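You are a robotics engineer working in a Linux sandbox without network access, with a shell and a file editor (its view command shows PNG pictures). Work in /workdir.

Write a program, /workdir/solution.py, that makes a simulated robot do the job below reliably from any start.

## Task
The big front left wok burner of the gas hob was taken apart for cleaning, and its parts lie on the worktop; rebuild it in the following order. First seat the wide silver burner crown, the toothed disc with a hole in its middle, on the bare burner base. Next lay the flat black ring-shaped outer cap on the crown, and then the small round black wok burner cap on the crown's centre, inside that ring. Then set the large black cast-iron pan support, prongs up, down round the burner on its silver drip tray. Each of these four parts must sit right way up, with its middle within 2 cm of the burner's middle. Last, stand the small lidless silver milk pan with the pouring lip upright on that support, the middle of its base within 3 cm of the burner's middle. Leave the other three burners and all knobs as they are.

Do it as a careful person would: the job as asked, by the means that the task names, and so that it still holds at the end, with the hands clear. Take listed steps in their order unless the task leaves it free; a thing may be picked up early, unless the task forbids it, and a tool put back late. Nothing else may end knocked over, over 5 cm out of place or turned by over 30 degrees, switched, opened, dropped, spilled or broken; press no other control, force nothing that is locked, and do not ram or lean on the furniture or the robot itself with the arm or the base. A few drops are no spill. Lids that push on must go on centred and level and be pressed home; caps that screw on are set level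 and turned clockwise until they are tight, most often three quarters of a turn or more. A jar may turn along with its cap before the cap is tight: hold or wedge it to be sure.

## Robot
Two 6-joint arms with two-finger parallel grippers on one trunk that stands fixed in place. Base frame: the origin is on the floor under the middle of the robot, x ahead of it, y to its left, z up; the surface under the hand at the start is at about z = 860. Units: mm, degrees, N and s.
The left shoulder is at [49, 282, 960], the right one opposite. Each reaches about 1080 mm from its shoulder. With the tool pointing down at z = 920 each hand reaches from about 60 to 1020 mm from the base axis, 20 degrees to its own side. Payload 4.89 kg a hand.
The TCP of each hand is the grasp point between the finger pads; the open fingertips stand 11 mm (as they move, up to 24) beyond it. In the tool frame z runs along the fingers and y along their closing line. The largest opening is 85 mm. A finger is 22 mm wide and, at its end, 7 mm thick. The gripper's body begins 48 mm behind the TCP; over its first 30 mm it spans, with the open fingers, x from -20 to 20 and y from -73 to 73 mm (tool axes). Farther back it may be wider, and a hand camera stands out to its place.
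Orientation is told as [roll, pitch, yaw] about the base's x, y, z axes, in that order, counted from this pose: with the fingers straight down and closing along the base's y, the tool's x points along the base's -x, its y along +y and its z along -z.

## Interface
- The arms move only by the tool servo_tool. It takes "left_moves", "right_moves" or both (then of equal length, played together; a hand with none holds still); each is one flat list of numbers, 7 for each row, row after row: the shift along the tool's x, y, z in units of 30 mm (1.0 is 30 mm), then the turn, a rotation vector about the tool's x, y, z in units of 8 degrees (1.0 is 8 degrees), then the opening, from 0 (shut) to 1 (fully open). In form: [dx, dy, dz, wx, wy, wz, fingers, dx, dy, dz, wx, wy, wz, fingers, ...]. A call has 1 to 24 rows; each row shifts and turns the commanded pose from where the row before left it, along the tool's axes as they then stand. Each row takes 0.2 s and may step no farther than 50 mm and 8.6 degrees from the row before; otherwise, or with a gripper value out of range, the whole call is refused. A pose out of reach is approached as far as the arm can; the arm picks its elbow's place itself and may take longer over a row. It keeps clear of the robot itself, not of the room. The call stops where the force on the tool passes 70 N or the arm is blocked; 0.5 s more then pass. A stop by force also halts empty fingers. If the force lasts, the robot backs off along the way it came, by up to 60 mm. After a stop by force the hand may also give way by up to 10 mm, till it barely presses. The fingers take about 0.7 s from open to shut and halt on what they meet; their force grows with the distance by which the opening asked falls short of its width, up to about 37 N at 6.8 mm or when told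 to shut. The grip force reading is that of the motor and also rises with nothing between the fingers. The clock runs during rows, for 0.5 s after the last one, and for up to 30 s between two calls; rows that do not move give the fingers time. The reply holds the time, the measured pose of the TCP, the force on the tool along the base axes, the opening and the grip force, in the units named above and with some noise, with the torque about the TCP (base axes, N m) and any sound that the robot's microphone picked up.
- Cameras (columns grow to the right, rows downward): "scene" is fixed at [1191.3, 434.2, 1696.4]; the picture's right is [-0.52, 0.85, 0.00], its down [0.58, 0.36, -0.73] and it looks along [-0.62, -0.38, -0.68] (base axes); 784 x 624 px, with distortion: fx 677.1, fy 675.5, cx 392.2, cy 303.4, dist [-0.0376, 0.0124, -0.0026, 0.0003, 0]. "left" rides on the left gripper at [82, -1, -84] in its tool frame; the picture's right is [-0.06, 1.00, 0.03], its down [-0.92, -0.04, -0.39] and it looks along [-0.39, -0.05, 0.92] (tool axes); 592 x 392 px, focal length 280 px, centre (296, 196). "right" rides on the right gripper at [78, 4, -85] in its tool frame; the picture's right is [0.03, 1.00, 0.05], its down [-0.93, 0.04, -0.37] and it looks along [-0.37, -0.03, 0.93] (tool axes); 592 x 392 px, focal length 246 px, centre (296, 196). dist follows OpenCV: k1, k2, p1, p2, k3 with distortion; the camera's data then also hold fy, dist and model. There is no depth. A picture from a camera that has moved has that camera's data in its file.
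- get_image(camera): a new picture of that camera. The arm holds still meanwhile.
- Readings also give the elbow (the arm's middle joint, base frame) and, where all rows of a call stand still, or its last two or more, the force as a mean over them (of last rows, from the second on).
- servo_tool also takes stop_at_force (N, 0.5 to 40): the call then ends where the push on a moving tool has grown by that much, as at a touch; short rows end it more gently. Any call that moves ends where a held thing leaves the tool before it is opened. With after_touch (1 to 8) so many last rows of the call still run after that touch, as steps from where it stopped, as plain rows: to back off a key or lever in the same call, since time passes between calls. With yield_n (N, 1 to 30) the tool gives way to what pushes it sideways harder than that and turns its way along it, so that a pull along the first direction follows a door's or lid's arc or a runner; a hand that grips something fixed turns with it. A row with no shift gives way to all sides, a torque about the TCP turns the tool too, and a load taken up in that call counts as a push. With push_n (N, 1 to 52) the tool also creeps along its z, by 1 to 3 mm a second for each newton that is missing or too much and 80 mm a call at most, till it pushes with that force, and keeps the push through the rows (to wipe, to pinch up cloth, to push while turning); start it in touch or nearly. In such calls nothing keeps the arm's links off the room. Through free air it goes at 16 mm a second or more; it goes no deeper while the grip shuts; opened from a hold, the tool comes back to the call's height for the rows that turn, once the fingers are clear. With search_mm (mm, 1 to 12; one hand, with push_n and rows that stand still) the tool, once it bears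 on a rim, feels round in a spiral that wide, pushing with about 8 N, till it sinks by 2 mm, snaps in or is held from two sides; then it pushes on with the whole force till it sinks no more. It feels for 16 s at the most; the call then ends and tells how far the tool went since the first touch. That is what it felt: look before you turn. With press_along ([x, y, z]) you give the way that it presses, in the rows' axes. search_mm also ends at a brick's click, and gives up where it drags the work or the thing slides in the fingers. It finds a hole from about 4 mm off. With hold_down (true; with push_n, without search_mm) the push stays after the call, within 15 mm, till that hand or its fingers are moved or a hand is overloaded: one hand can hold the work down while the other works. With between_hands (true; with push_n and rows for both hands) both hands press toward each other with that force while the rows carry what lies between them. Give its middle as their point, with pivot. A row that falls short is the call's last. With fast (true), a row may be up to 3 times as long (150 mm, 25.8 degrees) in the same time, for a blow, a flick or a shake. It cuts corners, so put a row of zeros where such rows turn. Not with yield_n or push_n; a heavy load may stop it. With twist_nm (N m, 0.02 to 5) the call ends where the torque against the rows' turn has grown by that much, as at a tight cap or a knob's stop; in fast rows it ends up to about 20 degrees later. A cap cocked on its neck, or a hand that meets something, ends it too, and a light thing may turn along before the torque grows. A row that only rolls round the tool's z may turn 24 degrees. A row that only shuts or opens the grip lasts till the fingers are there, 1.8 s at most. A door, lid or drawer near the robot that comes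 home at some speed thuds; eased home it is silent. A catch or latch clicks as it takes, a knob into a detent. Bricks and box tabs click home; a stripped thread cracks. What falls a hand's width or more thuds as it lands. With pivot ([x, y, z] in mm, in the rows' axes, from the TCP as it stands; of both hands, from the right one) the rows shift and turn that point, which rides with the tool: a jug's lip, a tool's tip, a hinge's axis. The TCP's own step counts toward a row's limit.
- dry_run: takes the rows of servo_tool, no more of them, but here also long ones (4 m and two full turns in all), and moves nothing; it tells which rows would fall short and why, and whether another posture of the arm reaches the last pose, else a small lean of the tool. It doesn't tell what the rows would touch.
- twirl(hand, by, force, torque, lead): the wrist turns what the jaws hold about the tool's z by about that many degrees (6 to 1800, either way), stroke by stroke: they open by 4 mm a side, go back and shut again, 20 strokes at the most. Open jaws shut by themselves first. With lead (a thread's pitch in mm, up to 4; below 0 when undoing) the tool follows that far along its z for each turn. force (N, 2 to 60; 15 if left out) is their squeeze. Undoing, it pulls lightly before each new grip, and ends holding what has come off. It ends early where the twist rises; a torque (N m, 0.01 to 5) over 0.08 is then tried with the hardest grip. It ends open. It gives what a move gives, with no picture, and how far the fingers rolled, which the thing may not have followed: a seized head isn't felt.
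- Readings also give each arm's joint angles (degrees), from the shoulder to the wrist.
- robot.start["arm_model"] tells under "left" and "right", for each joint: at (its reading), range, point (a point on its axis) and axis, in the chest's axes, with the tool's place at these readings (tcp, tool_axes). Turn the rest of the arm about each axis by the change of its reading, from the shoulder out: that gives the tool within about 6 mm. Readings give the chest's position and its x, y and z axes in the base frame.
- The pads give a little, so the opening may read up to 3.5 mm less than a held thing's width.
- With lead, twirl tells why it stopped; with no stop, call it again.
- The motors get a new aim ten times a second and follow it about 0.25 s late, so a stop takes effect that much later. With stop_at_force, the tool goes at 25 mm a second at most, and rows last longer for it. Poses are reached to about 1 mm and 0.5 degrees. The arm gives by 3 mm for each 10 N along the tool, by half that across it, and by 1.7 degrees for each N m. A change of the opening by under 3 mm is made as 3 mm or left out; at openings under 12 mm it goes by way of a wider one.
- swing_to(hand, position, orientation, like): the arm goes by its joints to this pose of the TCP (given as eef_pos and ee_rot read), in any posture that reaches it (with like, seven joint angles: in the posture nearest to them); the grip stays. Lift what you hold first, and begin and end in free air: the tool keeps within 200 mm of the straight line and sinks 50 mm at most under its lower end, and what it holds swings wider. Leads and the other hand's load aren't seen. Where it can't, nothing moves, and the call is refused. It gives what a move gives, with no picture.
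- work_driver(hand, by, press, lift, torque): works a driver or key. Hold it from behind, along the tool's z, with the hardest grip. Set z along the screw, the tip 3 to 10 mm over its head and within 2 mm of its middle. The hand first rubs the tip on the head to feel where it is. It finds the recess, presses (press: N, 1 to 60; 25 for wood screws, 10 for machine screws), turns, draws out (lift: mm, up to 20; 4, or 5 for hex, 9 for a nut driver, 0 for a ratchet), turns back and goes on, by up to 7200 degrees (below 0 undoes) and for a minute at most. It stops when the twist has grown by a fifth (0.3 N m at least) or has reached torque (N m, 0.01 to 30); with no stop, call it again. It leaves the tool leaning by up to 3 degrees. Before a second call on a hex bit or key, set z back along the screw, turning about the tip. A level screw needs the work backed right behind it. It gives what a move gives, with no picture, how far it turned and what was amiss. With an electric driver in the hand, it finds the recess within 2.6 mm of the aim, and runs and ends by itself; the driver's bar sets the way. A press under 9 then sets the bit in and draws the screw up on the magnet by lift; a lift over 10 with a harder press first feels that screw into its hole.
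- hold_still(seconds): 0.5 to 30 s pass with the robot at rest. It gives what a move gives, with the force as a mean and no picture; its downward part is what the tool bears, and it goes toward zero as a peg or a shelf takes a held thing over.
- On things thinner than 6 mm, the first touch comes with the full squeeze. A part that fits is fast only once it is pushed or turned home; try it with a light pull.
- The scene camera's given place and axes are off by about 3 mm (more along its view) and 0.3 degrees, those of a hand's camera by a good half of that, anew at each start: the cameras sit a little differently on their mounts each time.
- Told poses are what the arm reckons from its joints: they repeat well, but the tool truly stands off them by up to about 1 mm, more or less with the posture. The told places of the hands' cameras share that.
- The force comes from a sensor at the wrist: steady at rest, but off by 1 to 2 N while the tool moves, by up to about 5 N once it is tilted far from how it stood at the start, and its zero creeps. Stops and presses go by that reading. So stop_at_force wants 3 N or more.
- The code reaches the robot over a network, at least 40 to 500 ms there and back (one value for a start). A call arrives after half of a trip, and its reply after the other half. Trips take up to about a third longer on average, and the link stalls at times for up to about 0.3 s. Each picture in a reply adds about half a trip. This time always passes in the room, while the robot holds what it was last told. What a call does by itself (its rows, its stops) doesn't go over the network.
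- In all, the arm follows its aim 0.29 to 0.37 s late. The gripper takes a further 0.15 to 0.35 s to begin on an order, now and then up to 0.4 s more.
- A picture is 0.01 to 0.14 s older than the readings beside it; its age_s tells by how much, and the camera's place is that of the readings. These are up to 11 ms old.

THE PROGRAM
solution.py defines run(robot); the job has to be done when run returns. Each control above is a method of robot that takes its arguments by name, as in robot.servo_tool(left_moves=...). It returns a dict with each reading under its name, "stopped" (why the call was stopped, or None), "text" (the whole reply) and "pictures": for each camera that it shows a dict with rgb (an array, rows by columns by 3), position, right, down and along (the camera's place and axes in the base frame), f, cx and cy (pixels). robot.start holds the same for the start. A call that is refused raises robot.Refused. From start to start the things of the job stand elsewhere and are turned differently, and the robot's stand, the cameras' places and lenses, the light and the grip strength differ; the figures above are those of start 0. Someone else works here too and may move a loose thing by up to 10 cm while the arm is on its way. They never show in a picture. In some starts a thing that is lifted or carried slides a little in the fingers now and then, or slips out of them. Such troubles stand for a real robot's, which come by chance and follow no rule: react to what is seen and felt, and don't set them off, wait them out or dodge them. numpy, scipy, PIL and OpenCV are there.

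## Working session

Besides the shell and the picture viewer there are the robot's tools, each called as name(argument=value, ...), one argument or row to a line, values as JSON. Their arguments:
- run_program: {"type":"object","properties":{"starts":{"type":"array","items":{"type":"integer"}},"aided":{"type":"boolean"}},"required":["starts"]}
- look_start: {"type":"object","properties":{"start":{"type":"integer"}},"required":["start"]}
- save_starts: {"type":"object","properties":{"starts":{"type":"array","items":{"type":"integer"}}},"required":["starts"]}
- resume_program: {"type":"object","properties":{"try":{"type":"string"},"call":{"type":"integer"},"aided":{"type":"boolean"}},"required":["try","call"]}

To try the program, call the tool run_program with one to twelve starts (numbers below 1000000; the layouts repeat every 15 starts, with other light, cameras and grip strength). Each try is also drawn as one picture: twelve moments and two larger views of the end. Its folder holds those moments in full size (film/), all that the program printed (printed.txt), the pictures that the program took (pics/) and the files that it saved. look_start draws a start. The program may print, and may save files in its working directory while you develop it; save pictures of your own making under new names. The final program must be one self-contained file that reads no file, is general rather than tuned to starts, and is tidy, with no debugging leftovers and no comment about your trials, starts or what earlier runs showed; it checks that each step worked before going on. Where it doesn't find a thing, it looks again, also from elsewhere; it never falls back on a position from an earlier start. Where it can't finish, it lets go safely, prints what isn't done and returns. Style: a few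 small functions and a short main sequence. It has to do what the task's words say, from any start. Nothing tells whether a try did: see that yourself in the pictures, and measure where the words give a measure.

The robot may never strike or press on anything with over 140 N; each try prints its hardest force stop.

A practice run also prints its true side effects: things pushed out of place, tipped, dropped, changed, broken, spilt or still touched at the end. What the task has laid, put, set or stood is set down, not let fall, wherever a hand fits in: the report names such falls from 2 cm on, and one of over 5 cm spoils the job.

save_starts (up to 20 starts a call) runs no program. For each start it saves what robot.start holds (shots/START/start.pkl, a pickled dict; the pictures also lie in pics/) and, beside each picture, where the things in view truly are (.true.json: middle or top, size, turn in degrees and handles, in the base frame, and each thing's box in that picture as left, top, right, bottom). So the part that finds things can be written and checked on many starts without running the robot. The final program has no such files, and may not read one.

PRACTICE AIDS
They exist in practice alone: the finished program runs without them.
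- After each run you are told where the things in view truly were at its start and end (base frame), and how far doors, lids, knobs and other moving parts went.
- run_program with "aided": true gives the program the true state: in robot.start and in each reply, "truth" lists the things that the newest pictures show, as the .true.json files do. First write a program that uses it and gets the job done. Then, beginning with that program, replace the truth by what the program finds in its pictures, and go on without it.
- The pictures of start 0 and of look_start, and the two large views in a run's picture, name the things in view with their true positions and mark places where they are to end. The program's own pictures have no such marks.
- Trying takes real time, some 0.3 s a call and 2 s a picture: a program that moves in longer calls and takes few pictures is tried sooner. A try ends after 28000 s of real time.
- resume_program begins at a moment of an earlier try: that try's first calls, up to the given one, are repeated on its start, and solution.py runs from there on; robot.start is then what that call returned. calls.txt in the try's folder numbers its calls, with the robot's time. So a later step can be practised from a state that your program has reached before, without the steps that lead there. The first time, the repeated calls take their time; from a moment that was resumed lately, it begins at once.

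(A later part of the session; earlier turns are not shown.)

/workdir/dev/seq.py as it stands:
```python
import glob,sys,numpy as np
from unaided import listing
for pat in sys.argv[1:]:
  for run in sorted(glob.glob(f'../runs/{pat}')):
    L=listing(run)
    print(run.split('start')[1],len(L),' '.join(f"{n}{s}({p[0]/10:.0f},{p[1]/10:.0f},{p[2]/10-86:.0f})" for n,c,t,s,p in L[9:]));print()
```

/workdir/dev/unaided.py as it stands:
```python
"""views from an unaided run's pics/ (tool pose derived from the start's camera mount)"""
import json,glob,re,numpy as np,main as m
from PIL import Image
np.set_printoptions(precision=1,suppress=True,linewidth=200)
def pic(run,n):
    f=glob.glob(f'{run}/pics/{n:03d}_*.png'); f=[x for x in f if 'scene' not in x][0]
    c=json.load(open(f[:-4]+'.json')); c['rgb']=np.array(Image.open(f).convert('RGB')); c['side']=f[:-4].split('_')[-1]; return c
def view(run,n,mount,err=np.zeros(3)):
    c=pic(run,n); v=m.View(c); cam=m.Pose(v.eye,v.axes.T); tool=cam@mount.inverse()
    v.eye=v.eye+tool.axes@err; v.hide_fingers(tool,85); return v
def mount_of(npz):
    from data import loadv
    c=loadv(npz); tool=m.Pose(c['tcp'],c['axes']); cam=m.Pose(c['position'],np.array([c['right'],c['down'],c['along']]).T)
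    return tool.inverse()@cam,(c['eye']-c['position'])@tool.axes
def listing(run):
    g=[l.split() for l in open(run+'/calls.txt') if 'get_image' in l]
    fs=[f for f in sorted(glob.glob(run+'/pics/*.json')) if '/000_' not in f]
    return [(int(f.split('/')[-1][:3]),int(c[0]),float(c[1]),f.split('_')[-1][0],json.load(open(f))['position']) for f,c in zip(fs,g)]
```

View /tmp/caps.png

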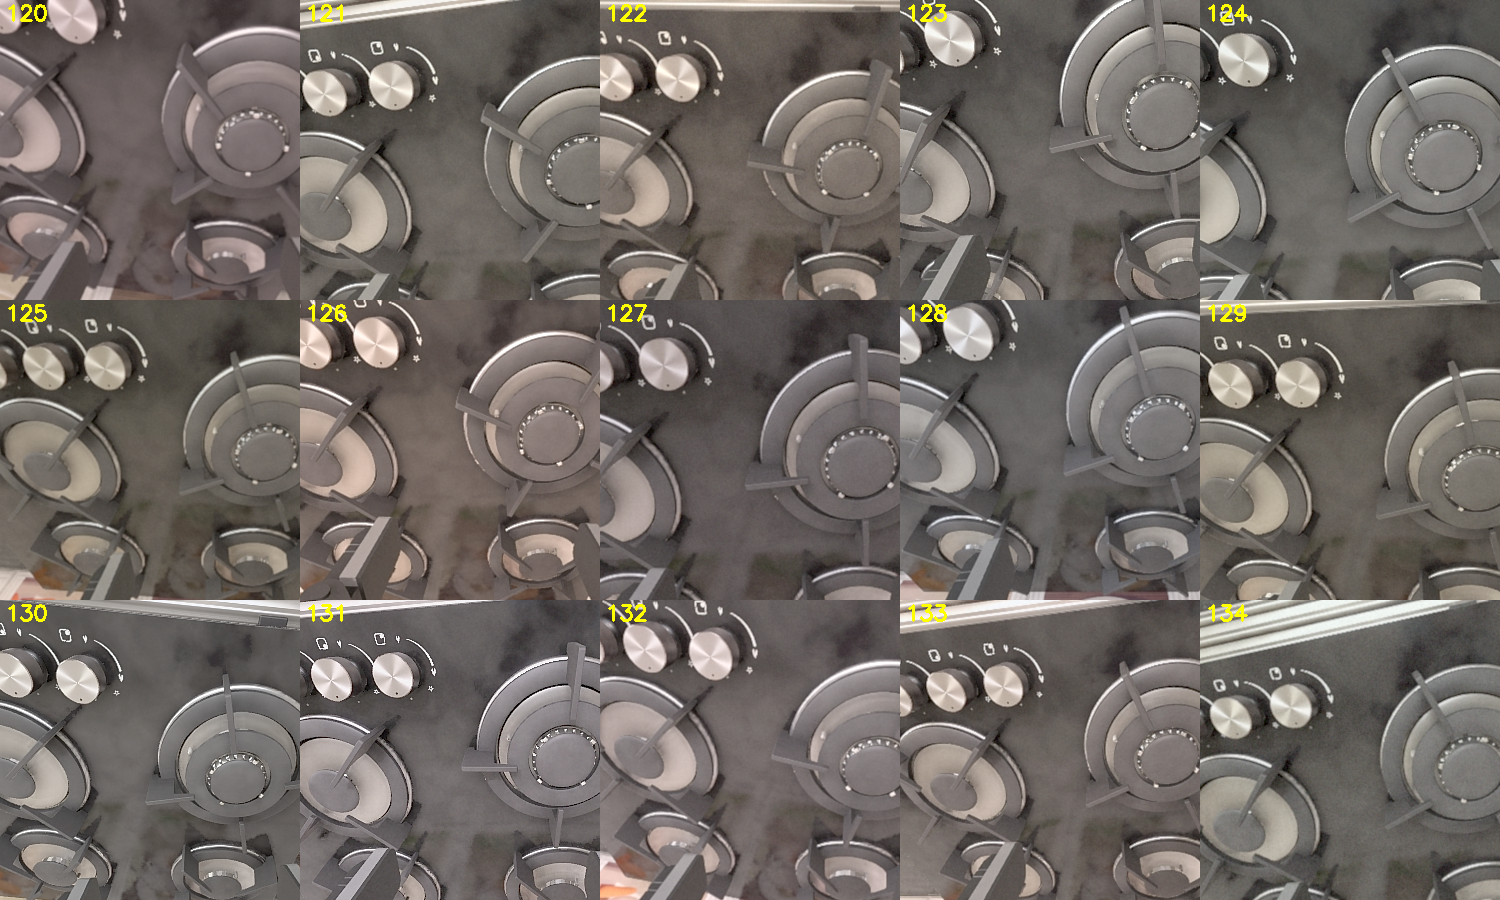

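View /tmp/ends.png

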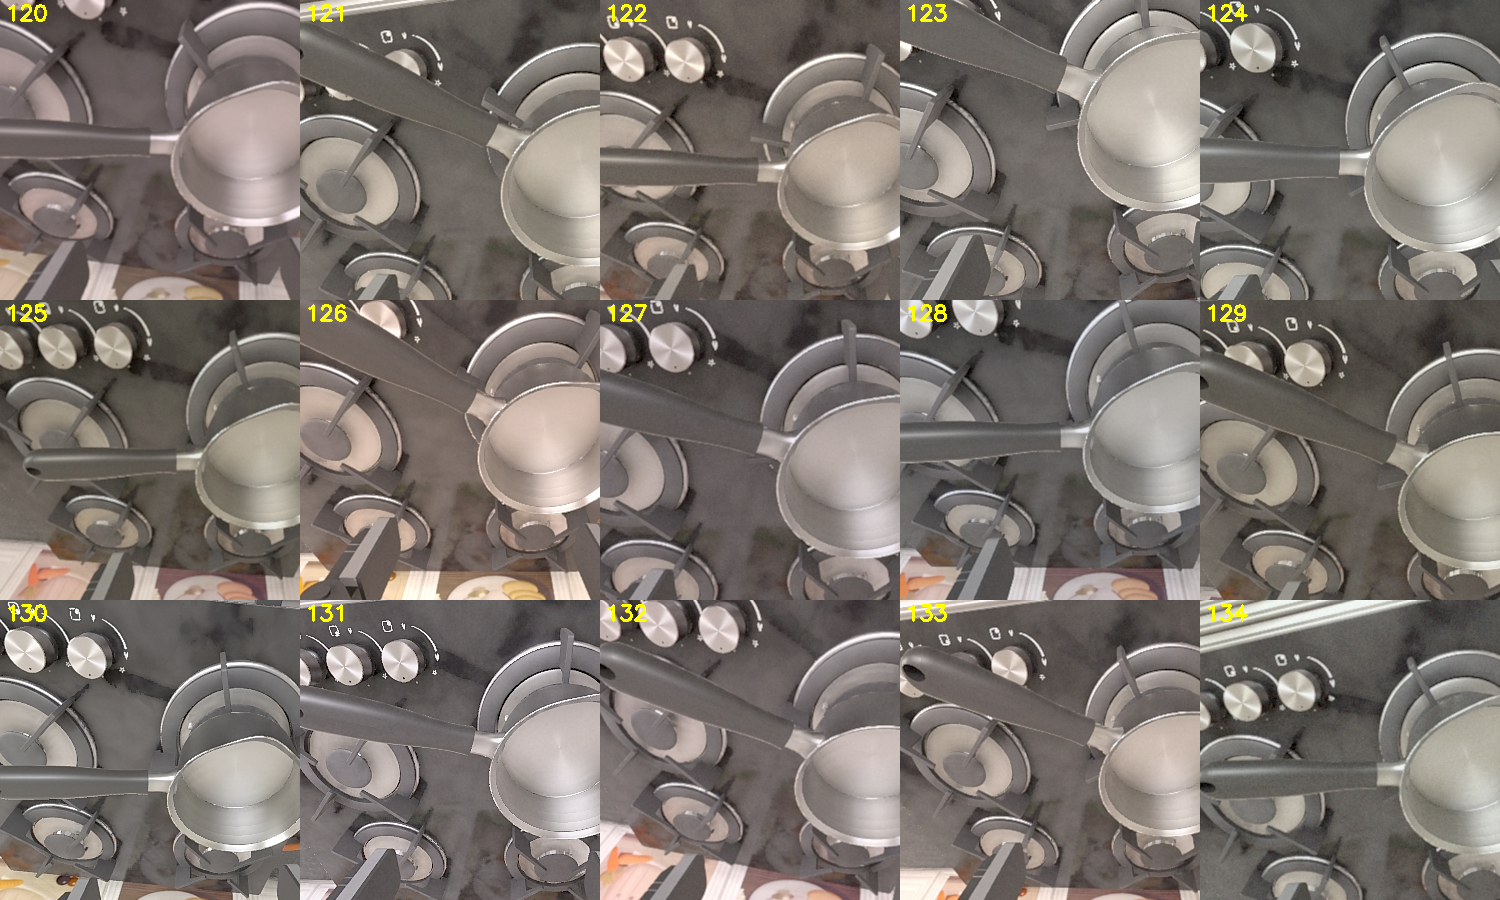

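run_program(
  starts=[2000,3001,4002,5003,6004,7005,8006,9007,10008,11009,12010,13011],
)

```text
start 2000: the program ran to its end; ended at 269 s after 155 calls; force stops 0; side effects: none; picture: runs/040_start2000/film.png
truly, at the start (base frame, mm): wok burner crown middle [541.0, 110.0, 882.0], turned -30.0 degrees; wok burner base top [877.0, 96.0, 937.0], turned -93.0 degrees; ring-shaped outer burner cap middle [565.0, -89.0, 869.0], turned 75.0 degrees; wok burner head top [541.0, 110.0, 887.0], turned -30.0 degrees; wok burner cap middle [592.0, -283.0, 872.0], turned -67.0 degrees; large pan support middle [537.0, 311.0, 895.0], turned 2.0 degrees; wok burner drip tray top [877.0, 96.0, 925.0], turned -93.0 degrees; milk pan middle [457.0, -500.0, 917.0], turned -111.0 degrees; wok burner top [537.0, 311.0, 923.0], turned 3.0 degrees; back right burner knob middle [773.0, -183.0, 946.0], turned to 0.0 degrees (shut 0.0, open 180.0); small burner knob middle [770.0, -244.0, 946.0], turned to 0.0 degrees (shut 0.0, open 180.0); battery middle [789.0, 301.0, 898.0], turned -143.0 degrees; back left burner knob middle [776.0, -122.0, 946.0], turned to 0.0 degrees (shut 0.0, open 180.0); back right burner knob top middle [773.0, -183.0, 933.0], slid to -0.0 (shut 0.0, open 3.0); small burner knob top middle [770.0, -244.0, 933.0], slid to -0.0 (shut 0.0, open 3.0); back left burner knob top middle [776.0, -122.0, 933.0], slid to -0.0 (shut 0.0, open 3.0)
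truly, at the end (base frame, mm): wok burner crown middle [877.0, 95.0, 952.0], turned 56.0 degrees; wok burner base top [877.0, 96.0, 937.0], turned -93.0 degrees; ring-shaped outer burner cap middle [926.0, 57.0, 950.0], turned -60.0 degrees; wok burner head top [877.0, 95.0, 957.0], turned 56.0 degrees; wok burner cap middle [592.0, -283.0, 872.0], turned -67.0 degrees; large pan support middle [537.0, 311.0, 895.0], turned 2.0 degrees; wok burner drip tray top [877.0, 96.0, 925.0], turned -93.0 degrees; milk pan middle [457.0, -500.0, 917.0], turned -111.0 degrees; wok burner top [537.0, 311.0, 923.0], turned 3.0 degrees; sponge middle [495.0, 621.0, 884.0]; measuring jug middle [455.0, -801.0, 940.0], turned -127.0 degrees
truly, parts that move: back right burner knob turns from 0 (shut) to 180 (open) degrees: 0 at the start, 0 to 0 on the way, -0 at the end; small burner knob turns from 0 (shut) to 180 (open) degrees: 0 at the start, 0 to 0 on the way, -0 at the end; back left burner knob turns from 0 (shut) to 180 (open) degrees: 0 at the start, 0 to 0 on the way, 0 at the end; back right burner knob top slides from 0 (shut) to 3 (open) mm: -0 at the start, -0 to -0 on the way, -0 at the end; small burner knob top slides from 0 (shut) to 3 (open) mm: -0 at the start, -0 to -0 on the way, -0 at the end; back left burner knob top slides from 0 (shut) to 3 (open) mm: -0 at the start, -0 to -0 on the way, -0 at the end; wok burner knob turns from 0 (shut) to 180 (open) degrees: 0 at the start, 0 to 0 on the way, 0 at the end; wok burner knob top slides from 0 (shut) to 3 (open) mm: -0 at the start, -0 to -0 on the way, -0 at the end
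Stopped: the ring cap is out of reach. Not in place: ring cap, centre cap, pan support, milk pan

start 3001: the program ran to its end; ended at 388 s after 190 calls; force stops 0; side effects: none; picture: runs/040_start3001/film.png
truly, at the start (base frame, mm): wok burner crown middle [517.0, 194.0, 877.0], turned -91.0 degrees; wok burner base top [877.0, 282.0, 933.0], turned -84.0 degrees; ring-shaped outer burner cap middle [492.0, -33.0, 865.0], turned 78.0 degrees; wok burner head top [517.0, 194.0, 882.0], turned -91.0 degrees; wok burner cap middle [522.0, -175.0, 867.0], turned -102.0 degrees; large pan support middle [482.0, 418.0, 890.0], turned -152.0 degrees; wok burner drip tray top [877.0, 282.0, 921.0], turned -84.0 degrees; milk pan middle [667.0, -387.0, 912.0], turned -79.0 degrees; wok burner top [482.0, 418.0, 918.0], turned -151.0 degrees; battery middle [771.0, 457.0, 893.0], turned -99.0 degrees; battery middle [801.0, 531.0, 893.0], turned -92.0 degrees; battery drawer middle [790.0, 286.0, 879.0], slid to 0.0 (shut 0.0, open 82.0); back right burner knob middle [816.0, -10.0, 941.0], turned to 0.0 degrees (shut 0.0, open 180.0); small burner knob middle [822.0, -70.0, 941.0], turned to 0.0 degrees (shut 0.0, open 180.0); back right burner knob top middle [816.0, -10.0, 929.0], slid to -0.0 (shut 0.0, open 3.0); back left burner knob middle [810.0, 51.0, 941.0], turned to 0.0 degrees (shut 0.0, open 180.0)
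truly, at the end (base frame, mm): wok burner crown middle [877.0, 281.0, 947.0], turned -86.0 degrees; ring-shaped outer burner cap middle [877.0, 281.0, 952.0], turned 157.0 degrees; wok burner head top [877.0, 281.0, 952.0], turned -86.0 degrees; large pan support middle [877.0, 284.0, 948.0], turned -165.0 degrees; milk pan middle [836.0, 222.0, 1025.0], turned -120.0 degrees; wok burner top [877.0, 284.0, 976.0], turned -164.0 degrees; measuring jug middle [575.0, -631.0, 935.0], turned -126.0 degrees; sponge middle [410.0, 760.0, 879.0]
truly, parts that move: battery drawer slides from 0 (shut) to 82 (open) mm: 0 at the start, 0 to 0 on the way, 0 at the end; back right burner knob turns from 0 (shut) to 180 (open) degrees: 0 at the start, 0 to 0 on the way, 0 at the end; small burner knob turns from 0 (shut) to 180 (open) degrees: 0 at the start, 0 to 0 on the way, 0 at the end; back right burner knob top slides from 0 (shut) to 3 (open) mm: -0 at the start, -0 to -0 on the way, -0 at the end; back left burner knob turns from 0 (shut) to 180 (open) degrees: 0 at the start, 0 to 0 on the way, 0 at the end; small burner knob top slides from 0 (shut) to 3 (open) mm: -0 at the start, -0 to -0 on the way, -0 at the end; back left burner knob top slides from 0 (shut) to 3 (open) mm: -0 at the start, -0 to -0 on the way, -0 at the end; wok burner knob turns from 0 (shut) to 180 (open) degrees: 0 at the start, 0 to 0 on the way, 0 at the end

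start 4002: the program ran to its end; ended at 337 s after 168 calls; force stops 0; side effects: none; picture: runs/040_start4002/film.png
truly, at the start (base frame, mm): wok burner crown middle [536.0, 142.0, 871.0], turned 0.0 degrees; wok burner base top [935.0, 166.0, 926.0], turned -93.0 degrees; ring-shaped outer burner cap middle [638.0, -19.0, 858.0], turned -87.0 degrees; wok burner head top [536.0, 142.0, 876.0], turned 0.0 degrees; wok burner cap middle [553.0, -152.0, 861.0], turned 62.0 degrees; large pan support middle [598.0, 350.0, 884.0], turned 161.0 degrees; wok burner drip tray top [935.0, 166.0, 914.0], turned -93.0 degrees; milk pan middle [552.0, -410.0, 906.0], turned -85.0 degrees; wok burner top [598.0, 350.0, 912.0], turned 162.0 degrees
truly, at the end (base frame, mm): wok burner base top [935.0, 166.0, 926.0], turned -93.0 degrees; ring-shaped outer burner cap middle [934.0, 167.0, 946.0], turned -147.0 degrees; wok burner head top [935.0, 167.0, 946.0], turned 35.0 degrees; large pan support middle [935.0, 166.0, 942.0], turned -145.0 degrees; milk pan middle [894.0, 103.0, 1019.0], turned -120.0 degrees; wok burner top [935.0, 166.0, 970.0], turned -144.0 degrees; measuring jug middle [505.0, -784.0, 929.0], turned -98.0 degrees
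truly, parts that move: small burner knob turns from 0 (shut) to 180 (open) degrees: 0 at the start, 0 to 0 on the way, 0 at the end; back right burner knob turns from 0 (shut) to 180 (open) degrees: 0 at the start, 0 to 0 on the way, 0 at the end; small burner knob top slides from 0 (shut) to 3 (open) mm: -0 at the start, -0 to -0 on the way, -0 at the end; back right burner knob top slides from 0 (shut) to 3 (open) mm: -0 at the start, -0 to -0 on the way, -0 at the end; back left burner knob turns from 0 (shut) to 180 (open) degrees: 0 at the start, 0 to 0 on the way, 0 at the end; back left burner knob top slides from 0 (shut) to 3 (open) mm: -0 at the start, -0 to -0 on the way, -0 at the end; wok burner knob turns from 0 (shut) to 180 (open) degrees: 0 at the start, 0 to 0 on the way, 0 at the end; battery drawer slides from 0 (shut) to 82 (open) mm: 0 at the start, 0 to 0 on the way, 0 at the end

start 5003: the program ran to its end; ended at 302 s after 166 calls; force stops 0; side effects: none; picture: runs/040_start5003/film.png
truly, at the start (base frame, mm): wok burner crown middle [464.0, 201.0, 874.0], turned 84.0 degrees; wok burner base top [884.0, 131.0, 930.0], turned -91.0 degrees; ring-shaped outer burner cap middle [616.0, 9.0, 862.0], turned 44.0 degrees; wok burner head top [464.0, 201.0, 880.0], turned 84.0 degrees; wok burner cap middle [654.0, -257.0, 865.0], turned 120.0 degrees; large pan support middle [547.0, 402.0, 888.0], turned 81.0 degrees; wok burner drip tray top [884.0, 131.0, 918.0], turned -91.0 degrees; milk pan middle [578.0, -489.0, 909.0], turned -74.0 degrees; wok burner top [547.0, 402.0, 915.0], turned 82.0 degrees; back right burner knob middle [790.0, -152.0, 939.0], turned to 0.0 degrees (shut 0.0, open 180.0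); back left burner knob middle [791.0, -91.0, 939.0], turned to 0.0 degrees (shut 0.0, open 180.0); small burner knob middle [789.0, -213.0, 939.0], turned to 0.0 degrees (shut 0.0, open 180.0); back right burner knob top middle [790.0, -152.0, 926.0], slid to -0.0 (shut 0.0, open 3.0); back left burner knob top middle [791.0, -91.0, 926.0], slid to -0.0 (shut 0.0, open 3.0); small burner knob top middle [789.0, -213.0, 926.0], slid to -0.0 (shut 0.0, open 3.0); wok burner knob middle [792.0, -30.0, 939.0], turned to 0.0 degrees (shut 0.0, open 180.0)
truly, at the end (base frame, mm): wok burner crown middle [885.0, 130.0, 944.0], turned 148.0 degrees; ring-shaped outer burner cap middle [886.0, 130.0, 950.0], turned 4.0 degrees; wok burner head top [885.0, 130.0, 950.0], turned 148.0 degrees; large pan support middle [885.0, 131.0, 946.0], turned -25.0 degrees; milk pan middle [870.0, 59.0, 1023.0], turned -99.0 degrees; wok burner top [885.0, 131.0, 973.0], turned -24.0 degrees; sponge middle [533.0, 598.0, 876.0]; measuring jug middle [488.0, -806.0, 933.0], turned -91.0 degrees
truly, parts that move: back right burner knob turns from 0 (shut) to 180 (open) degrees: 0 at the start, 0 to 0 on the way, 0 at the end; back left burner knob turns from 0 (shut) to 180 (open) degrees: 0 at the start, 0 to 0 on the way, 0 at the end; small burner knob turns from 0 (shut) to 180 (open) degrees: 0 at the start, 0 to 0 on the way, 0 at the end; back right burner knob top slides from 0 (shut) to 3 (open) mm: -0 at the start, -0 to -0 on the way, -0 at the end; back left burner knob top slides from 0 (shut) to 3 (open) mm: -0 at the start, -0 to -0 on the way, -0 at the end; small burner knob top slides from 0 (shut) to 3 (open) mm: -0 at the start, -0 to -0 on the way, -0 at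 the end; wok burner knob turns from 0 (shut) to 180 (open) degrees: 0 at the start, 0 to 0 on the way, 0 at the end; battery drawer slides from 0 (shut) to 82 (open) mm: 0 at the start, 0 to 0 on the way, 0 at the end

start 6004: the program ran to its end; ended at 372 s after 205 calls; force stops 0; side effects: none; picture: runs/040_start6004/film.png
truly, at the start (base frame, mm): wok burner crown middle [517.0, 190.0, 876.0], turned -84.0 degrees; wok burner base top [855.0, 219.0, 931.0], turned -88.0 degrees; ring-shaped outer burner cap middle [573.0, 10.0, 864.0], turned 128.0 degrees; wok burner head top [517.0, 190.0, 881.0], turned -84.0 degrees; wok burner cap middle [439.0, -218.0, 866.0], turned 66.0 degrees; large pan support middle [563.0, 377.0, 889.0], turned -178.0 degrees; wok burner drip tray top [855.0, 219.0, 919.0], turned -88.0 degrees; milk pan middle [498.0, -467.0, 911.0], turned -71.0 degrees; wok burner top [563.0, 377.0, 917.0], turned -177.0 degrees; battery middle [777.0, 394.0, 892.0], turned -74.0 degrees; battery middle [733.0, 526.0, 892.0], turned -22.0 degrees; battery drawer middle [768.0, 229.0, 878.0], slid to 0.0 (shut 0.0, open 82.0); small burner knob middle [774.0, -129.0, 940.0], turned to 0.0 degrees (shut 0.0, open 180.0); back right burner knob middle [772.0, -68.0, 940.0], turned to 0.0 degrees (shut 0.0, open 180.0); small burner knob top middle [774.0, -129.0, 927.0], slid to -0.0 (shut 0.0, open 3.0); back right burner knob top middle [772.0, -68.0, 927.0], slid to -0.0 (shut 0.0, open 3.0)
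truly, at the end (base frame, mm): wok burner crown middle [854.0, 218.0, 946.0], turned -105.0 degrees; wok burner base top [855.0, 219.0, 931.0], turned -88.0 degrees; ring-shaped outer burner cap middle [854.0, 217.0, 951.0], turned -171.0 degrees; wok burner head top [854.0, 218.0, 951.0], turned -105.0 degrees; large pan support middle [854.0, 219.0, 947.0], turned 165.0 degrees; milk pan middle [837.0, 145.0, 1024.0], turned -100.0 degrees; wok burner top [854.0, 219.0, 975.0], turned 166.0 degrees; measuring jug middle [508.0, -715.0, 934.0], turned -126.0 degrees; sponge middle [502.0, 758.0, 878.0]
truly, parts that move: battery drawer slides from 0 (shut) to 82 (open) mm: 0 at the start, 0 to 0 on the way, 0 at the end; small burner knob turns from 0 (shut) to 180 (open) degrees: 0 at the start, 0 to 0 on the way, 0 at the end; back right burner knob turns from 0 (shut) to 180 (open) degrees: 0 at the start, 0 to 0 on the way, 0 at the end; small burner knob top slides from 0 (shut) to 3 (open) mm: -0 at the start, -0 to -0 on the way, -0 at the end; back right burner knob top slides from 0 (shut) to 3 (open) mm: -0 at the start, -0 to -0 on the way, -0 at the end; back left burner knob turns from 0 (shut) to 180 (open) degrees: 0 at the start, 0 to 0 on the way, -0 at the end; back left burner knob top slides from 0 (shut) to 3 (open) mm: -0 at the start, -0 to -0 on the way, -0 at the end; wok burner knob turns from 0 (shut) to 180 (open) degrees: 0 at the start, 0 to 0 on the way, 0 at the end

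start 7005: the program ran to its end; ended at 316 s after 168 calls; force stops 0; side effects: none; picture: runs/040_start7005/film.png
truly, at the start (base frame, mm): wok burner crown middle [454.0, 104.0, 874.0], turned 91.0 degrees; wok burner base top [876.0, 67.0, 930.0], turned -96.0 degrees; ring-shaped outer burner cap middle [581.0, -158.0, 862.0], turned 73.0 degrees; wok burner head top [454.0, 104.0, 880.0], turned 91.0 degrees; wok burner cap middle [418.0, -177.0, 864.0], turned 114.0 degrees; large pan support middle [540.0, 337.0, 888.0], turned -118.0 degrees; wok burner drip tray top [876.0, 67.0, 918.0], turned -96.0 degrees; milk pan middle [462.0, -460.0, 909.0], turned -84.0 degrees; wok burner top [540.0, 337.0, 915.0], turned -117.0 degrees; back right burner knob middle [756.0, -206.0, 939.0], turned to 0.0 degrees (shut 0.0, open 180.0); small burner knob middle [750.0, -267.0, 939.0], turned to 0.0 degrees (shut 0.0, open 180.0); back right burner knob top middle [756.0, -206.0, 926.0], slid to -0.0 (shut 0.0, open 3.0); small burner knob top middle [750.0, -267.0, 926.0], slid to -0.0 (shut 0.0, open 3.0); back left burner knob middle [763.0, -146.0, 939.0], turned to 0.0 degrees (shut 0.0, open 180.0); back left burner knob top middle [763.0, -146.0, 926.0], slid to -0.0 (shut 0.0, open 3.0); wok burner knob middle [769.0, -85.0, 939.0], turned to 0.0 degrees (shut 0.0, open 180.0)
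truly, at the end (base frame, mm): wok burner crown middle [877.0, 66.0, 944.0], turned 176.0 degrees; wok burner base top [876.0, 67.0, 930.0], turned -96.0 degrees; ring-shaped outer burner cap middle [876.0, 65.0, 950.0], turned 152.0 degrees; wok burner head top [877.0, 66.0, 950.0], turned 176.0 degrees; wok burner cap middle [877.0, 66.0, 954.0], turned 118.0 degrees; large pan support middle [875.0, 67.0, 946.0], turned -95.0 degrees; wok burner drip tray top [876.0, 67.0, 918.0], turned -96.0 degrees; milk pan middle [860.0, -7.0, 1023.0], turned -99.0 degrees; wok burner top [875.0, 67.0, 973.0], turned -94.0 degrees; measuring jug middle [386.0, -892.0, 932.0], turned -154.0 degrees
truly, parts that move: back right burner knob turns from 0 (shut) to 180 (open) degrees: 0 at the start, 0 to 0 on the way, 0 at the end; small burner knob turns from 0 (shut) to 180 (open) degrees: 0 at the start, 0 to 0 on the way, 0 at the end; back right burner knob top slides from 0 (shut) to 3 (open) mm: -0 at the start, -0 to -0 on the way, -0 at the end; small burner knob top slides from 0 (shut) to 3 (open) mm: -0 at the start, -0 to -0 on the way, -0 at the end; back left burner knob turns from 0 (shut) to 180 (open) degrees: 0 at the start, 0 to 0 on the way, 0 at the end; back left burner knob top slides from 0 (shut) to 3 (open) mm: -0 at the start, -0 to -0 on the way, -0 at the end; wok burner knob turns from 0 (shut) to 180 (open) degrees: 0 at the start, 0 to 0 on the way, 0 at the end; wok burner knob top slides from 0 (shut) to 3 (open) mm: -0 at the start, -0 to -0 on the way, -0 at the end

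start 8006: the program ran to its end; ended at 313 s after 168 calls; force stops 0; side effects: none; picture: runs/040_start8006/film.png
truly, at the start (base frame, mm): wok burner crown middle [602.0, 171.0, 869.0], turned 128.0 degrees; wok burner base top [875.0, 212.0, 925.0], turned -87.0 degrees; ring-shaped outer burner cap middle [496.0, -46.0, 857.0], turned 67.0 degrees; wok burner head top [602.0, 171.0, 874.0], turned 128.0 degrees; wok burner cap middle [542.0, -241.0, 859.0], turned -121.0 degrees; large pan support middle [554.0, 439.0, 882.0], turned -113.0 degrees; wok burner drip tray top [875.0, 212.0, 913.0], turned -87.0 degrees; milk pan middle [557.0, -472.0, 904.0], turned -105.0 degrees; wok burner top [554.0, 439.0, 910.0], turned -112.0 degrees; small burner knob middle [803.0, -137.0, 933.0], turned to 0.0 degrees (shut 0.0, open 180.0); small burner knob top middle [803.0, -137.0, 921.0], slid to -0.0 (shut 0.0, open 3.0); back right burner knob middle [800.0, -76.0, 933.0], turned to 0.0 degrees (shut 0.0, open 180.0); back right burner knob top middle [800.0, -76.0, 921.0], slid to -0.0 (shut 0.0, open 3.0); back left burner knob middle [796.0, -15.0, 933.0], turned to 0.0 degrees (shut 0.0, open 180.0); back left burner knob top middle [796.0, -15.0, 921.0], slid to -0.0 (shut 0.0, open 3.0); wok burner knob middle [793.0, 45.0, 933.0], turned to 0.0 degrees (shut 0.0, open 180.0)
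truly, at the end (base frame, mm): wok burner crown middle [875.0, 212.0, 939.0], turned 127.0 degrees; ring-shaped outer burner cap middle [875.0, 213.0, 944.0], turned 96.0 degrees; wok burner head top [875.0, 212.0, 944.0], turned 127.0 degrees; large pan support middle [875.0, 212.0, 940.0], turned -135.0 degrees; milk pan middle [848.0, 142.0, 1017.0], turned -110.0 degrees; wok burner top [875.0, 212.0, 968.0], turned -134.0 degrees; sponge middle [457.0, 749.0, 871.0]; measuring jug middle [595.0, -774.0, 927.0], turned -72.0 degrees
truly, parts that move: small burner knob turns from 0 (shut) to 180 (open) degrees: 0 at the start, 0 to 0 on the way, 0 at the end; small burner knob top slides from 0 (shut) to 3 (open) mm: -0 at the start, -0 to -0 on the way, -0 at the end; back right burner knob turns from 0 (shut) to 180 (open) degrees: 0 at the start, 0 to 0 on the way, 0 at the end; back right burner knob top slides from 0 (shut) to 3 (open) mm: -0 at the start, -0 to -0 on the way, -0 at the end; back left burner knob turns from 0 (shut) to 180 (open) degrees: 0 at the start, 0 to 0 on the way, 0 at the end; back left burner knob top slides from 0 (shut) to 3 (open) mm: -0 at the start, -0 to -0 on the way, -0 at the end; wok burner knob turns from 0 (shut) to 180 (open) degrees: 0 at the start, 0 to 0 on the way, 0 at the end; battery drawer slides from 0 (shut) to 82 (open) mm: 0 at the start, 0 to 0 on the way, 0 at the end

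start 9007: the program ran to its end; ended at 347 s after 168 calls; force stops 0; side effects: none; picture: runs/040_start9007/film.png
truly, at the start (base frame, mm): wok burner crown middle [480.0, 138.0, 870.0], turned 126.0 degrees; wok burner base top [867.0, 243.0, 926.0], turned -85.0 degrees; ring-shaped outer burner cap middle [495.0, -23.0, 858.0], turned -68.0 degrees; wok burner head top [480.0, 138.0, 875.0], turned 126.0 degrees; wok burner cap middle [553.0, -149.0, 860.0], turned 149.0 degrees; large pan support middle [558.0, 404.0, 883.0], turned 165.0 degrees; wok burner drip tray top [867.0, 243.0, 914.0], turned -85.0 degrees; milk pan middle [654.0, -437.0, 905.0], turned -70.0 degrees; wok burner top [558.0, 404.0, 911.0], turned 166.0 degrees; small burner knob middle [806.0, -108.0, 935.0], turned to 0.0 degrees (shut 0.0, open 180.0); battery drawer middle [780.0, 248.0, 872.0], slid to 0.0 (shut 0.0, open 82.0); small burner knob top middle [806.0, -108.0, 922.0], slid to -0.0 (shut 0.0, open 3.0); battery middle [765.0, 428.0, 886.0], turned -128.0 degrees; back right burner knob middle [801.0, -47.0, 935.0], turned to 0.0 degrees (shut 0.0, open 180.0); back right burner knob top middle [801.0, -47.0, 922.0], slid to -0.0 (shut 0.0, open 3.0); back left burner knob middle [796.0, 13.0, 935.0], turned to 0.0 degrees (shut 0.0, open 180.0)
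truly, at the end (base frame, mm): wok burner crown middle [868.0, 243.0, 940.0], turned 142.0 degrees; wok burner base top [867.0, 243.0, 926.0], turned -85.0 degrees; ring-shaped outer burner cap middle [869.0, 243.0, 945.0], turned -28.0 degrees; wok burner head top [868.0, 243.0, 945.0], turned 142.0 degrees; large pan support middle [867.0, 244.0, 941.0], turned 145.0 degrees; milk pan middle [839.0, 174.0, 1018.0], turned -110.0 degrees; wok burner top [867.0, 244.0, 969.0], turned 146.0 degrees; sponge middle [497.0, 678.0, 872.0]; measuring jug middle [591.0, -749.0, 928.0], turned -119.0 degrees
truly, parts that move: small burner knob turns from 0 (shut) to 180 (open) degrees: 0 at the start, 0 to 0 on the way, 0 at the end; battery drawer slides from 0 (shut) to 82 (open) mm: 0 at the start, 0 to 0 on the way, 0 at the end; small burner knob top slides from 0 (shut) to 3 (open) mm: -0 at the start, -0 to -0 on the way, -0 at the end; back right burner knob turns from 0 (shut) to 180 (open) degrees: 0 at the start, 0 to 0 on the way, 0 at the end; back right burner knob top slides from 0 (shut) to 3 (open) mm: -0 at the start, -0 to -0 on the way, -0 at the end; back left burner knob turns from 0 (shut) to 180 (open) degrees: 0 at the start, 0 to 0 on the way, 0 at the end; back left burner knob top slides from 0 (shut) to 3 (open) mm: -0 at the start, -0 to -0 on the way, -0 at the end; wok burner knob turns from 0 (shut) to 180 (open) degrees: 0 at the start, 0 to 0 on the way, 0 at the end

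start 10008: the program ran to its end; ended at 313 s after 164 calls; force stops 0; side effects: none; picture: runs/040_start10008/film.png
truly, at the start (base frame, mm): wok burner crown middle [591.0, 361.0, 871.0], turned -157.0 degrees; wok burner base top [853.0, 287.0, 927.0], turned -83.0 degrees; ring-shaped outer burner cap middle [621.0, 49.0, 859.0], turned -152.0 degrees; wok burner head top [591.0, 361.0, 877.0], turned -157.0 degrees; wok burner cap middle [439.0, 66.0, 861.0], turned 54.0 degrees; large pan support middle [512.0, 537.0, 885.0], turned 99.0 degrees; wok burner drip tray top [853.0, 287.0, 915.0], turned -83.0 degrees; milk pan middle [565.0, -426.0, 906.0], turned -70.0 degrees; wok burner top [512.0, 537.0, 912.0], turned 100.0 degrees; battery middle [734.0, 469.0, 888.0], turned -112.0 degrees; back left burner knob middle [789.0, 55.0, 936.0], turned to 0.0 degrees (shut 0.0, open 180.0); back right burner knob middle [796.0, -6.0, 936.0], turned to 0.0 degrees (shut 0.0, open 180.0); wok burner knob middle [782.0, 115.0, 936.0], turned to 0.0 degrees (shut 0.0, open 180.0); back left burner knob top middle [789.0, 55.0, 923.0], slid to -0.0 (shut 0.0, open 3.0); back right burner knob top middle [796.0, -6.0, 923.0], slid to -0.0 (shut 0.0, open 3.0); battery middle [775.0, 580.0, 888.0], turned -88.0 degrees
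truly, at the end (base frame, mm): wok burner crown middle [852.0, 288.0, 941.0], turned -139.0 degrees; wok burner base top [853.0, 287.0, 927.0], turned -83.0 degrees; ring-shaped outer burner cap middle [852.0, 288.0, 946.0], turned -122.0 degrees; wok burner head top [852.0, 288.0, 947.0], turned -139.0 degrees; large pan support middle [852.0, 287.0, 943.0], turned 45.0 degrees; milk pan middle [811.0, 224.0, 1020.0], turned -120.0 degrees; wok burner top [852.0, 287.0, 970.0], turned 46.0 degrees; measuring jug middle [620.0, -738.0, 929.0], turned -60.0 degrees; sponge middle [410.0, 793.0, 873.0]
truly, parts that move: back left burner knob turns from 0 (shut) to 180 (open) degrees: 0 at the start, 0 to 0 on the way, 0 at the end; back right burner knob turns from 0 (shut) to 180 (open) degrees: 0 at the start, 0 to 0 on the way, 0 at the end; wok burner knob turns from 0 (shut) to 180 (open) degrees: 0 at the start, 0 to 0 on the way, 0 at the end; back left burner knob top slides from 0 (shut) to 3 (open) mm: -0 at the start, -0 to -0 on the way, -0 at the end; back right burner knob top slides from 0 (shut) to 3 (open) mm: -0 at the start, -0 to -0 on the way, -0 at the end; wok burner knob top slides from 0 (shut) to 3 (open) mm: -0 at the start, -0 to -0 on the way, -0 at the end; small burner knob turns from 0 (shut) to 180 (open) degrees: 0 at the start, 0 to 0 on the way, 0 at the end; small burner knob top slides from 0 (shut) to 3 (open) mm: -0 at the start, -0 to -0 on the way, -0 at the end

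start 11009: the program ran to its end; ended at 538 s after 285 calls; force stops 0; side effects: none; picture: runs/040_start11009/film.png
truly, at the start (base frame, mm): wok burner crown middle [541.0, 119.0, 882.0], turned -130.0 degrees; wok burner base top [848.0, 219.0, 937.0], turned -84.0 degrees; ring-shaped outer burner cap middle [595.0, -33.0, 869.0], turned 96.0 degrees; wok burner head top [541.0, 119.0, 887.0], turned -130.0 degrees; wok burner cap middle [673.0, -260.0, 872.0], turned -5.0 degrees; large pan support middle [476.0, 413.0, 895.0], turned 135.0 degrees; wok burner drip tray top [848.0, 219.0, 925.0], turned -84.0 degrees; milk pan middle [523.0, -441.0, 917.0], turned -95.0 degrees; wok burner top [476.0, 413.0, 923.0], turned 136.0 degrees; battery drawer middle [761.0, 222.0, 884.0], slid to 0.0 (shut 0.0, open 82.0); battery middle [781.0, 442.0, 898.0], turned -66.0 degrees; battery middle [746.0, 508.0, 898.0], turned -54.0 degrees; back right burner knob middle [786.0, -73.0, 946.0], turned to 0.0 degrees (shut 0.0, open 180.0); small burner knob middle [792.0, -134.0, 946.0], turned to 0.0 degrees (shut 0.0, open 180.0); back right burner knob top middle [786.0, -73.0, 933.0], slid to -0.0 (shut 0.0, open 3.0); small burner knob top middle [792.0, -134.0, 933.0], slid to -0.0 (shut 0.0, open 3.0)
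truly, at the end (base frame, mm): wok burner crown middle [848.0, 218.0, 952.0], turned -104.0 degrees; wok burner base top [848.0, 219.0, 937.0], turned -84.0 degrees; ring-shaped outer burner cap middle [848.0, 217.0, 957.0], turned 76.0 degrees; wok burner head top [848.0, 218.0, 957.0], turned -104.0 degrees; large pan support middle [848.0, 219.0, 953.0], turned 165.0 degrees; milk pan middle [830.0, 146.0, 1030.0], turned -100.0 degrees; wok burner top [848.0, 219.0, 981.0], turned 166.0 degrees; sponge middle [442.0, 631.0, 884.0]; measuring jug middle [584.0, -818.0, 940.0], turned -60.0 degrees
truly, parts that move: battery drawer slides from 0 (shut) to 82 (open) mm: 0 at the start, 0 to 0 on the way, 0 at the end; back right burner knob turns from 0 (shut) to 180 (open) degrees: 0 at the start, 0 to 0 on the way, 0 at the end; small burner knob turns from 0 (shut) to 180 (open) degrees: 0 at the start, 0 to 0 on the way, 0 at the end; back right burner knob top slides from 0 (shut) to 3 (open) mm: -0 at the start, -0 to -0 on the way, -0 at the end; small burner knob top slides from 0 (shut) to 3 (open) mm: -0 at the start, -0 to -0 on the way, -0 at the end; back left burner knob turns from 0 (shut) to 180 (open) degrees: 0 at the start, 0 to 0 on the way, 0 at the end; back left burner knob top slides from 0 (shut) to 3 (open) mm: -0 at the start, -0 to -0 on the way, -0 at the end; wok burner knob turns from 0 (shut) to 180 (open) degrees: 0 at the start, 0 to 0 on the way, 0 at the end

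start 12010: the program ran to its end; ended at 474 s after 221 calls; force stops 0; side effects: none; picture: runs/040_start12010/film.png
truly, at the start (base frame, mm): wok burner crown middle [577.0, 17.0, 879.0], turned 112.0 degrees; wok burner base top [909.0, 54.0, 935.0], turned -95.0 degrees; ring-shaped outer burner cap middle [584.0, -138.0, 867.0], turned 96.0 degrees; wok burner head top [577.0, 17.0, 885.0], turned 112.0 degrees; wok burner cap middle [469.0, -322.0, 869.0], turned -156.0 degrees; large pan support middle [658.0, 369.0, 893.0], turned -10.0 degrees; wok burner drip tray top [909.0, 54.0, 923.0], turned -95.0 degrees; milk pan middle [597.0, -529.0, 914.0], turned -80.0 degrees; wok burner top [658.0, 369.0, 920.0], turned -9.0 degrees; battery middle [827.0, 274.0, 896.0], turned -133.0 degrees; battery drawer middle [824.0, 74.0, 881.0], slid to 0.0 (shut 0.0, open 82.0); small burner knob middle [787.0, -281.0, 944.0], turned to 0.0 degrees (shut 0.0, open 180.0); battery middle [899.0, 295.0, 896.0], turned -79.0 degrees; back right burner knob middle [793.0, -221.0, 944.0], turned to 0.0 degrees (shut 0.0, open 180.0); small burner knob top middle [787.0, -281.0, 931.0], slid to -0.0 (shut 0.0, open 3.0); wok burner knob middle [804.0, -100.0, 944.0], turned to 0.0 degrees (shut 0.0, open 180.0)
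truly, at the end (base frame, mm): wok burner crown middle [909.0, 55.0, 949.0], turned -173.0 degrees; ring-shaped outer burner cap middle [908.0, 54.0, 954.0], turned 101.0 degrees; wok burner head top [909.0, 55.0, 955.0], turned -173.0 degrees; large pan support middle [910.0, 53.0, 951.0], turned 15.0 degrees; milk pan middle [894.0, -20.0, 1028.0], turned -100.0 degrees; wok burner top [910.0, 53.0, 978.0], turned 16.0 degrees; sponge middle [643.0, 600.0, 881.0]
truly, parts that move: battery drawer slides from 0 (shut) to 82 (open) mm: 0 at the start, 0 to 0 on the way, 0 at the end; small burner knob turns from 0 (shut) to 180 (open) degrees: 0 at the start, 0 to 0 on the way, 0 at the end; back right burner knob turns from 0 (shut) to 180 (open) degrees: 0 at the start, 0 to 0 on the way, 0 at the end; small burner knob top slides from 0 (shut) to 3 (open) mm: -0 at the start, -0 to -0 on the way, -0 at the end; wok burner knob turns from 0 (shut) to 180 (open) degrees: 0 at the start, 0 to 0 on the way, 0 at the end; back right burner knob top slides from 0 (shut) to 3 (open) mm: -0 at the start, -0 to -0 on the way, -0 at the end; back left burner knob turns from 0 (shut) to 180 (open) degrees: 0 at the start, 0 to 0 on the way, 0 at the end; back left burner knob top slides from 0 (shut) to 3 (open) mm: -0 at the start, -0 to -0 on the way, -0 at the end

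start 13011: the program ran to its end; ended at 425 s after 207 calls; force stops 0; side effects: none; picture: runs/040_start13011/film.png
truly, at the start (base frame, mm): wok burner crown middle [511.0, 187.0, 878.0], turned -76.0 degrees; wok burner base top [882.0, 271.0, 934.0], turned -85.0 degrees; ring-shaped outer burner cap middle [518.0, -19.0, 866.0], turned 172.0 degrees; wok burner head top [511.0, 187.0, 883.0], turned -76.0 degrees; wok burner cap middle [500.0, -150.0, 868.0], turned -53.0 degrees; large pan support middle [492.0, 485.0, 891.0], turned 90.0 degrees; wok burner drip tray top [882.0, 271.0, 922.0], turned -85.0 degrees; milk pan middle [658.0, -273.0, 913.0], turned -83.0 degrees; wok burner top [492.0, 485.0, 919.0], turned 91.0 degrees; battery middle [745.0, 520.0, 894.0], turned -106.0 degrees; battery middle [822.0, 530.0, 894.0], turned -127.0 degrees; battery drawer middle [795.0, 276.0, 880.0], slid to 0.0 (shut 0.0, open 82.0); sponge middle [470.0, 797.0, 880.0]
truly, at the end (base frame, mm): wok burner crown middle [882.0, 270.0, 948.0], turned -73.0 degrees; ring-shaped outer burner cap middle [881.0, 270.0, 953.0], turned -177.0 degrees; wok burner head top [882.0, 270.0, 953.0], turned -73.0 degrees; large pan support middle [882.0, 271.0, 949.0], turned 15.0 degrees; milk pan middle [841.0, 209.0, 1026.0], turned -120.0 degrees; wok burner top [882.0, 271.0, 977.0], turned 16.0 degrees; measuring jug middle [590.0, -764.0, 936.0], turned -27.0 degrees; sponge middle [470.0, 797.0, 880.0]
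truly, parts that move: battery drawer slides from 0 (shut) to 82 (open) mm: 0 at the start, 0 to 0 on the way, 0 at the end; small burner knob turns from 0 (shut) to 180 (open) degrees: 0 at the start, 0 to 0 on the way, 0 at the end; small burner knob top slides from 0 (shut) to 3 (open) mm: -0 at the start, -0 to -0 on the way, -0 at the end; back right burner knob turns from 0 (shut) to 180 (open) degrees: 0 at the start, 0 to 0 on the way, -0 at the end; back right burner knob top slides from 0 (shut) to 3 (open) mm: -0 at the start, -0 to -0 on the way, -0 at the end; back left burner knob turns from 0 (shut) to 180 (open) degrees: 0 at the start, 0 to 0 on the way, 0 at the end; back left burner knob top slides from 0 (shut) to 3 (open) mm: -0 at the start, -0 to -0 on the way, -0 at the end; wok burner knob turns from 0 (shut) to 180 (open) degrees: 0 at the start, 0 to 0 on the way, -0 at the end
```

```bash
cd /workdir/runs; for d in 040_*; do echo "$d: $(grep -c get_image $d/calls.txt) $(cat $d/printed.txt | head -3)"; done
```

```text
040_start10008: 44 
040_start11009: 81 
040_start12010: 56 
040_start13011: 58 
040_start2000: 59 Stopped: the ring cap is out of reach. Not in place: ring cap, centre cap, pan support, milk pan
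040_start3001: 49 
040_start4002: 44 
040_start5003: 44 
040_start6004: 58 
040_start7005: 44 
040_start8006: 44 
040_start9007: 44 
```

```bash
cd /workdir/dev && python seq.py '040*t2000' '040*11009' '040*12010' '040*t3001'; python - <<'E'
import numpy as np,cv2
from unaided import listing,pic
run='../runs/040_start2000'
L=listing(run)
sel=[x for x in L[16:] if x[4][2]<1270]
t=[]
for n,c,tt,s,p in sel:
    im=pic(run,n)['rgb'][:,:,::-1]
    im=np.clip(255*(im/255.)**0.6,0,255).astype(np.uint8); im=cv2.resize(im,(355,235),interpolation=cv2.INTER_AREA)
    cv2.putText(im,f'{n}{s} c{c}',(5,20),0,0.6,(0,255,255),2); t.append(im)
while len(t)%5: t.append(t[0]*0)
cv2.imwrite('/tmp/a.png',np.vstack([np.hstack(t[i:i+5]) for i in range(0,len(t),5)]))
E
```

```text
2000 59 28l(48,16,25) 30l(48,5,25) 34l(49,18,20) 40l(49,18,12) 48l(81,5,24) 59l(81,15,24) 61l(80,7,24) 65r(51,-3,24) 68r(51,-15,24) 73l(48,-7,19) 80l(48,-7,12) 88l(81,15,23) 96l(82,14,24) 98l(81,8,24) 102r(42,-47,44) 104r(42,-17,45) 106r(67,-15,44) 110l(42,46,45) 112l(72,34,45) 114l(67,12,43) 117l(42,15,45) 119l(81,15,24) 121l(80,9,24) 124l(83,12,22) 126l(82,5,23) 129r(41,-46,44) 132r(41,-16,44) 134r(67,-14,44) 137l(41,47,45) 140l(71,35,45) 142l(68,13,44) 144l(41,16,45) 146l(81,16,24) 149l(80,10,24) 151l(85,15,23) 153l(84,8,23) 155l(84,19,23) 157l(83,12,23) 159l(82,20,24) 162l(81,12,24) 164l(79,18,25) 166l(78,11,25) 168l(78,14,25) 170l(77,7,25) 172l(78,10,24) 174l(77,3,25) 177l(81,10,24) 179l(79,3,24) 181l(83,11,23) 183l(82,5,23)

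11009 81 28l(49,17,25) 30l(49,6,25) 34l(48,18,20) 40l(48,18,12) 48l(77,26,24) 58l(81,26,25) 60l(80,18,25) 64r(54,2,24) 67r(54,-9,24) 73l(51,-3,19) 80l(51,-3,12) 88r(54,2,24) 90r(54,-9,24) 95l(51,-4,19) 102l(51,-4,12) 110r(54,2,24) 112r(54,-9,24) 117l(51,-4,19) 124l(51,-4,12) 131l(76,25,23) 140l(81,25,25) 142l(80,19,25) 146r(62,-21,24) 148r(62,-32,24) 153l(72,-24,20) 163r(62,-21,24) 165r(62,-32,24) 168r(42,-47,44) 170r(42,-17,44) 172r(66,-15,43) 175l(42,46,45) 177l(72,34,44) 180l(68,12,43) 182l(42,15,45) 185r(56,-16,24) 187r(56,-28,24) 191l(82,26,25) 193l(80,19,25) 196l(57,-16,19) 202l(57,-16,12) 209l(80,28,23) 217l(81,25,25) 219l(81,19,25) 222l(41,49,31) 224l(40,35,31) 227l(40,34,23) 232l(40,33,15) 241l(40,48,31) 243l(41,34,31) 246r(42,-47,44) 248r(42,-17,44) 250r(66,-16,43) 254l(42,46,45) 256l(72,34,45) 258l(68,13,43) 260l(42,15,45) 262l(49,37,31) 264l(49,23,31) 267l(82,25,25) 269l(80,19,25) 272l(57,41,23) 277l(57,41,16) 284l(74,25,27) 292l(77,29,36) 294l(75,16,36) 298r(47,-31,28) 300r(47,-44,28) 303r(52,-46,25) 308r(52,-46,18) 315r(83,13,33) 325l(75,29,39) 327l(73,17,39)

12010 56 28l(51,7,25) 30l(51,-4,25) 34l(49,8,18) 41l(49,8,11) 49l(81,7,22) 60l(82,11,23) 62l(81,4,23) 66l(80,14,26) 72l(82,14,19) 80l(51,8,24) 91l(51,7,25) 93l(51,-4,25) 96l(80,12,28) 98l(78,3,28) 101l(49,8,18) 108l(49,8,11) 115l(81,7,22) 124l(82,11,23) 126l(81,4,23) 130r(53,-8,24) 132r(53,-19,24) 137l(48,-10,18) 144l(48,-11,10) 151l(80,8,22) 160l(83,10,22) 162l(82,4,23) 166r(41,-26,24) 168r(41,-37,24) 173l(39,-25,17) 178l(39,-25,9) 185l(82,10,20) 194l(83,10,23) 196l(82,4,23) 198l(58,43,30) 201l(58,30,30) 204l(55,38,23) 209l(55,38,15) 216l(80,2,27) 225l(77,15,33) 227l(74,2,33) 231r(52,-38,28) 233r(52,-51,28) 236r(61,-55,25) 241r(61,-55,18) 248r(90,-4,33) 258l(77,14,36) 260l(74,3,37)

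3001 49 28l(46,26,24) 30l(46,15,24) 34l(45,25,19) 41l(45,25,12) 49l(80,32,23) 59l(83,33,24) 61l(82,25,24) 65r(44,2,24) 68r(44,-9,24) 73l(45,5,19) 81l(45,5,11) 88l(79,26,23) 98l(84,32,24) 100l(83,25,24) 104r(47,-13,24) 106r(47,-24,24) 111l(47,-12,19) 117l(47,-12,11) 124l(82,34,22) 134l(83,32,24) 136l(83,26,24) 139l(83,34,28) 145l(83,34,20) 149l(82,34,22) 159l(83,32,24) 161l(83,25,24) 163l(41,49,30) 165l(41,36,30) 169l(39,37,22) 174l(39,37,15) 181l(77,26,27) 190l(78,36,35) 192l(77,22,35) 196r(59,-25,28) 198r(59,-38,28) 201r(67,-41,25) 207r(67,-41,17) 213r(82,21,32) 224l(77,36,38) 226l(76,23,38)
```

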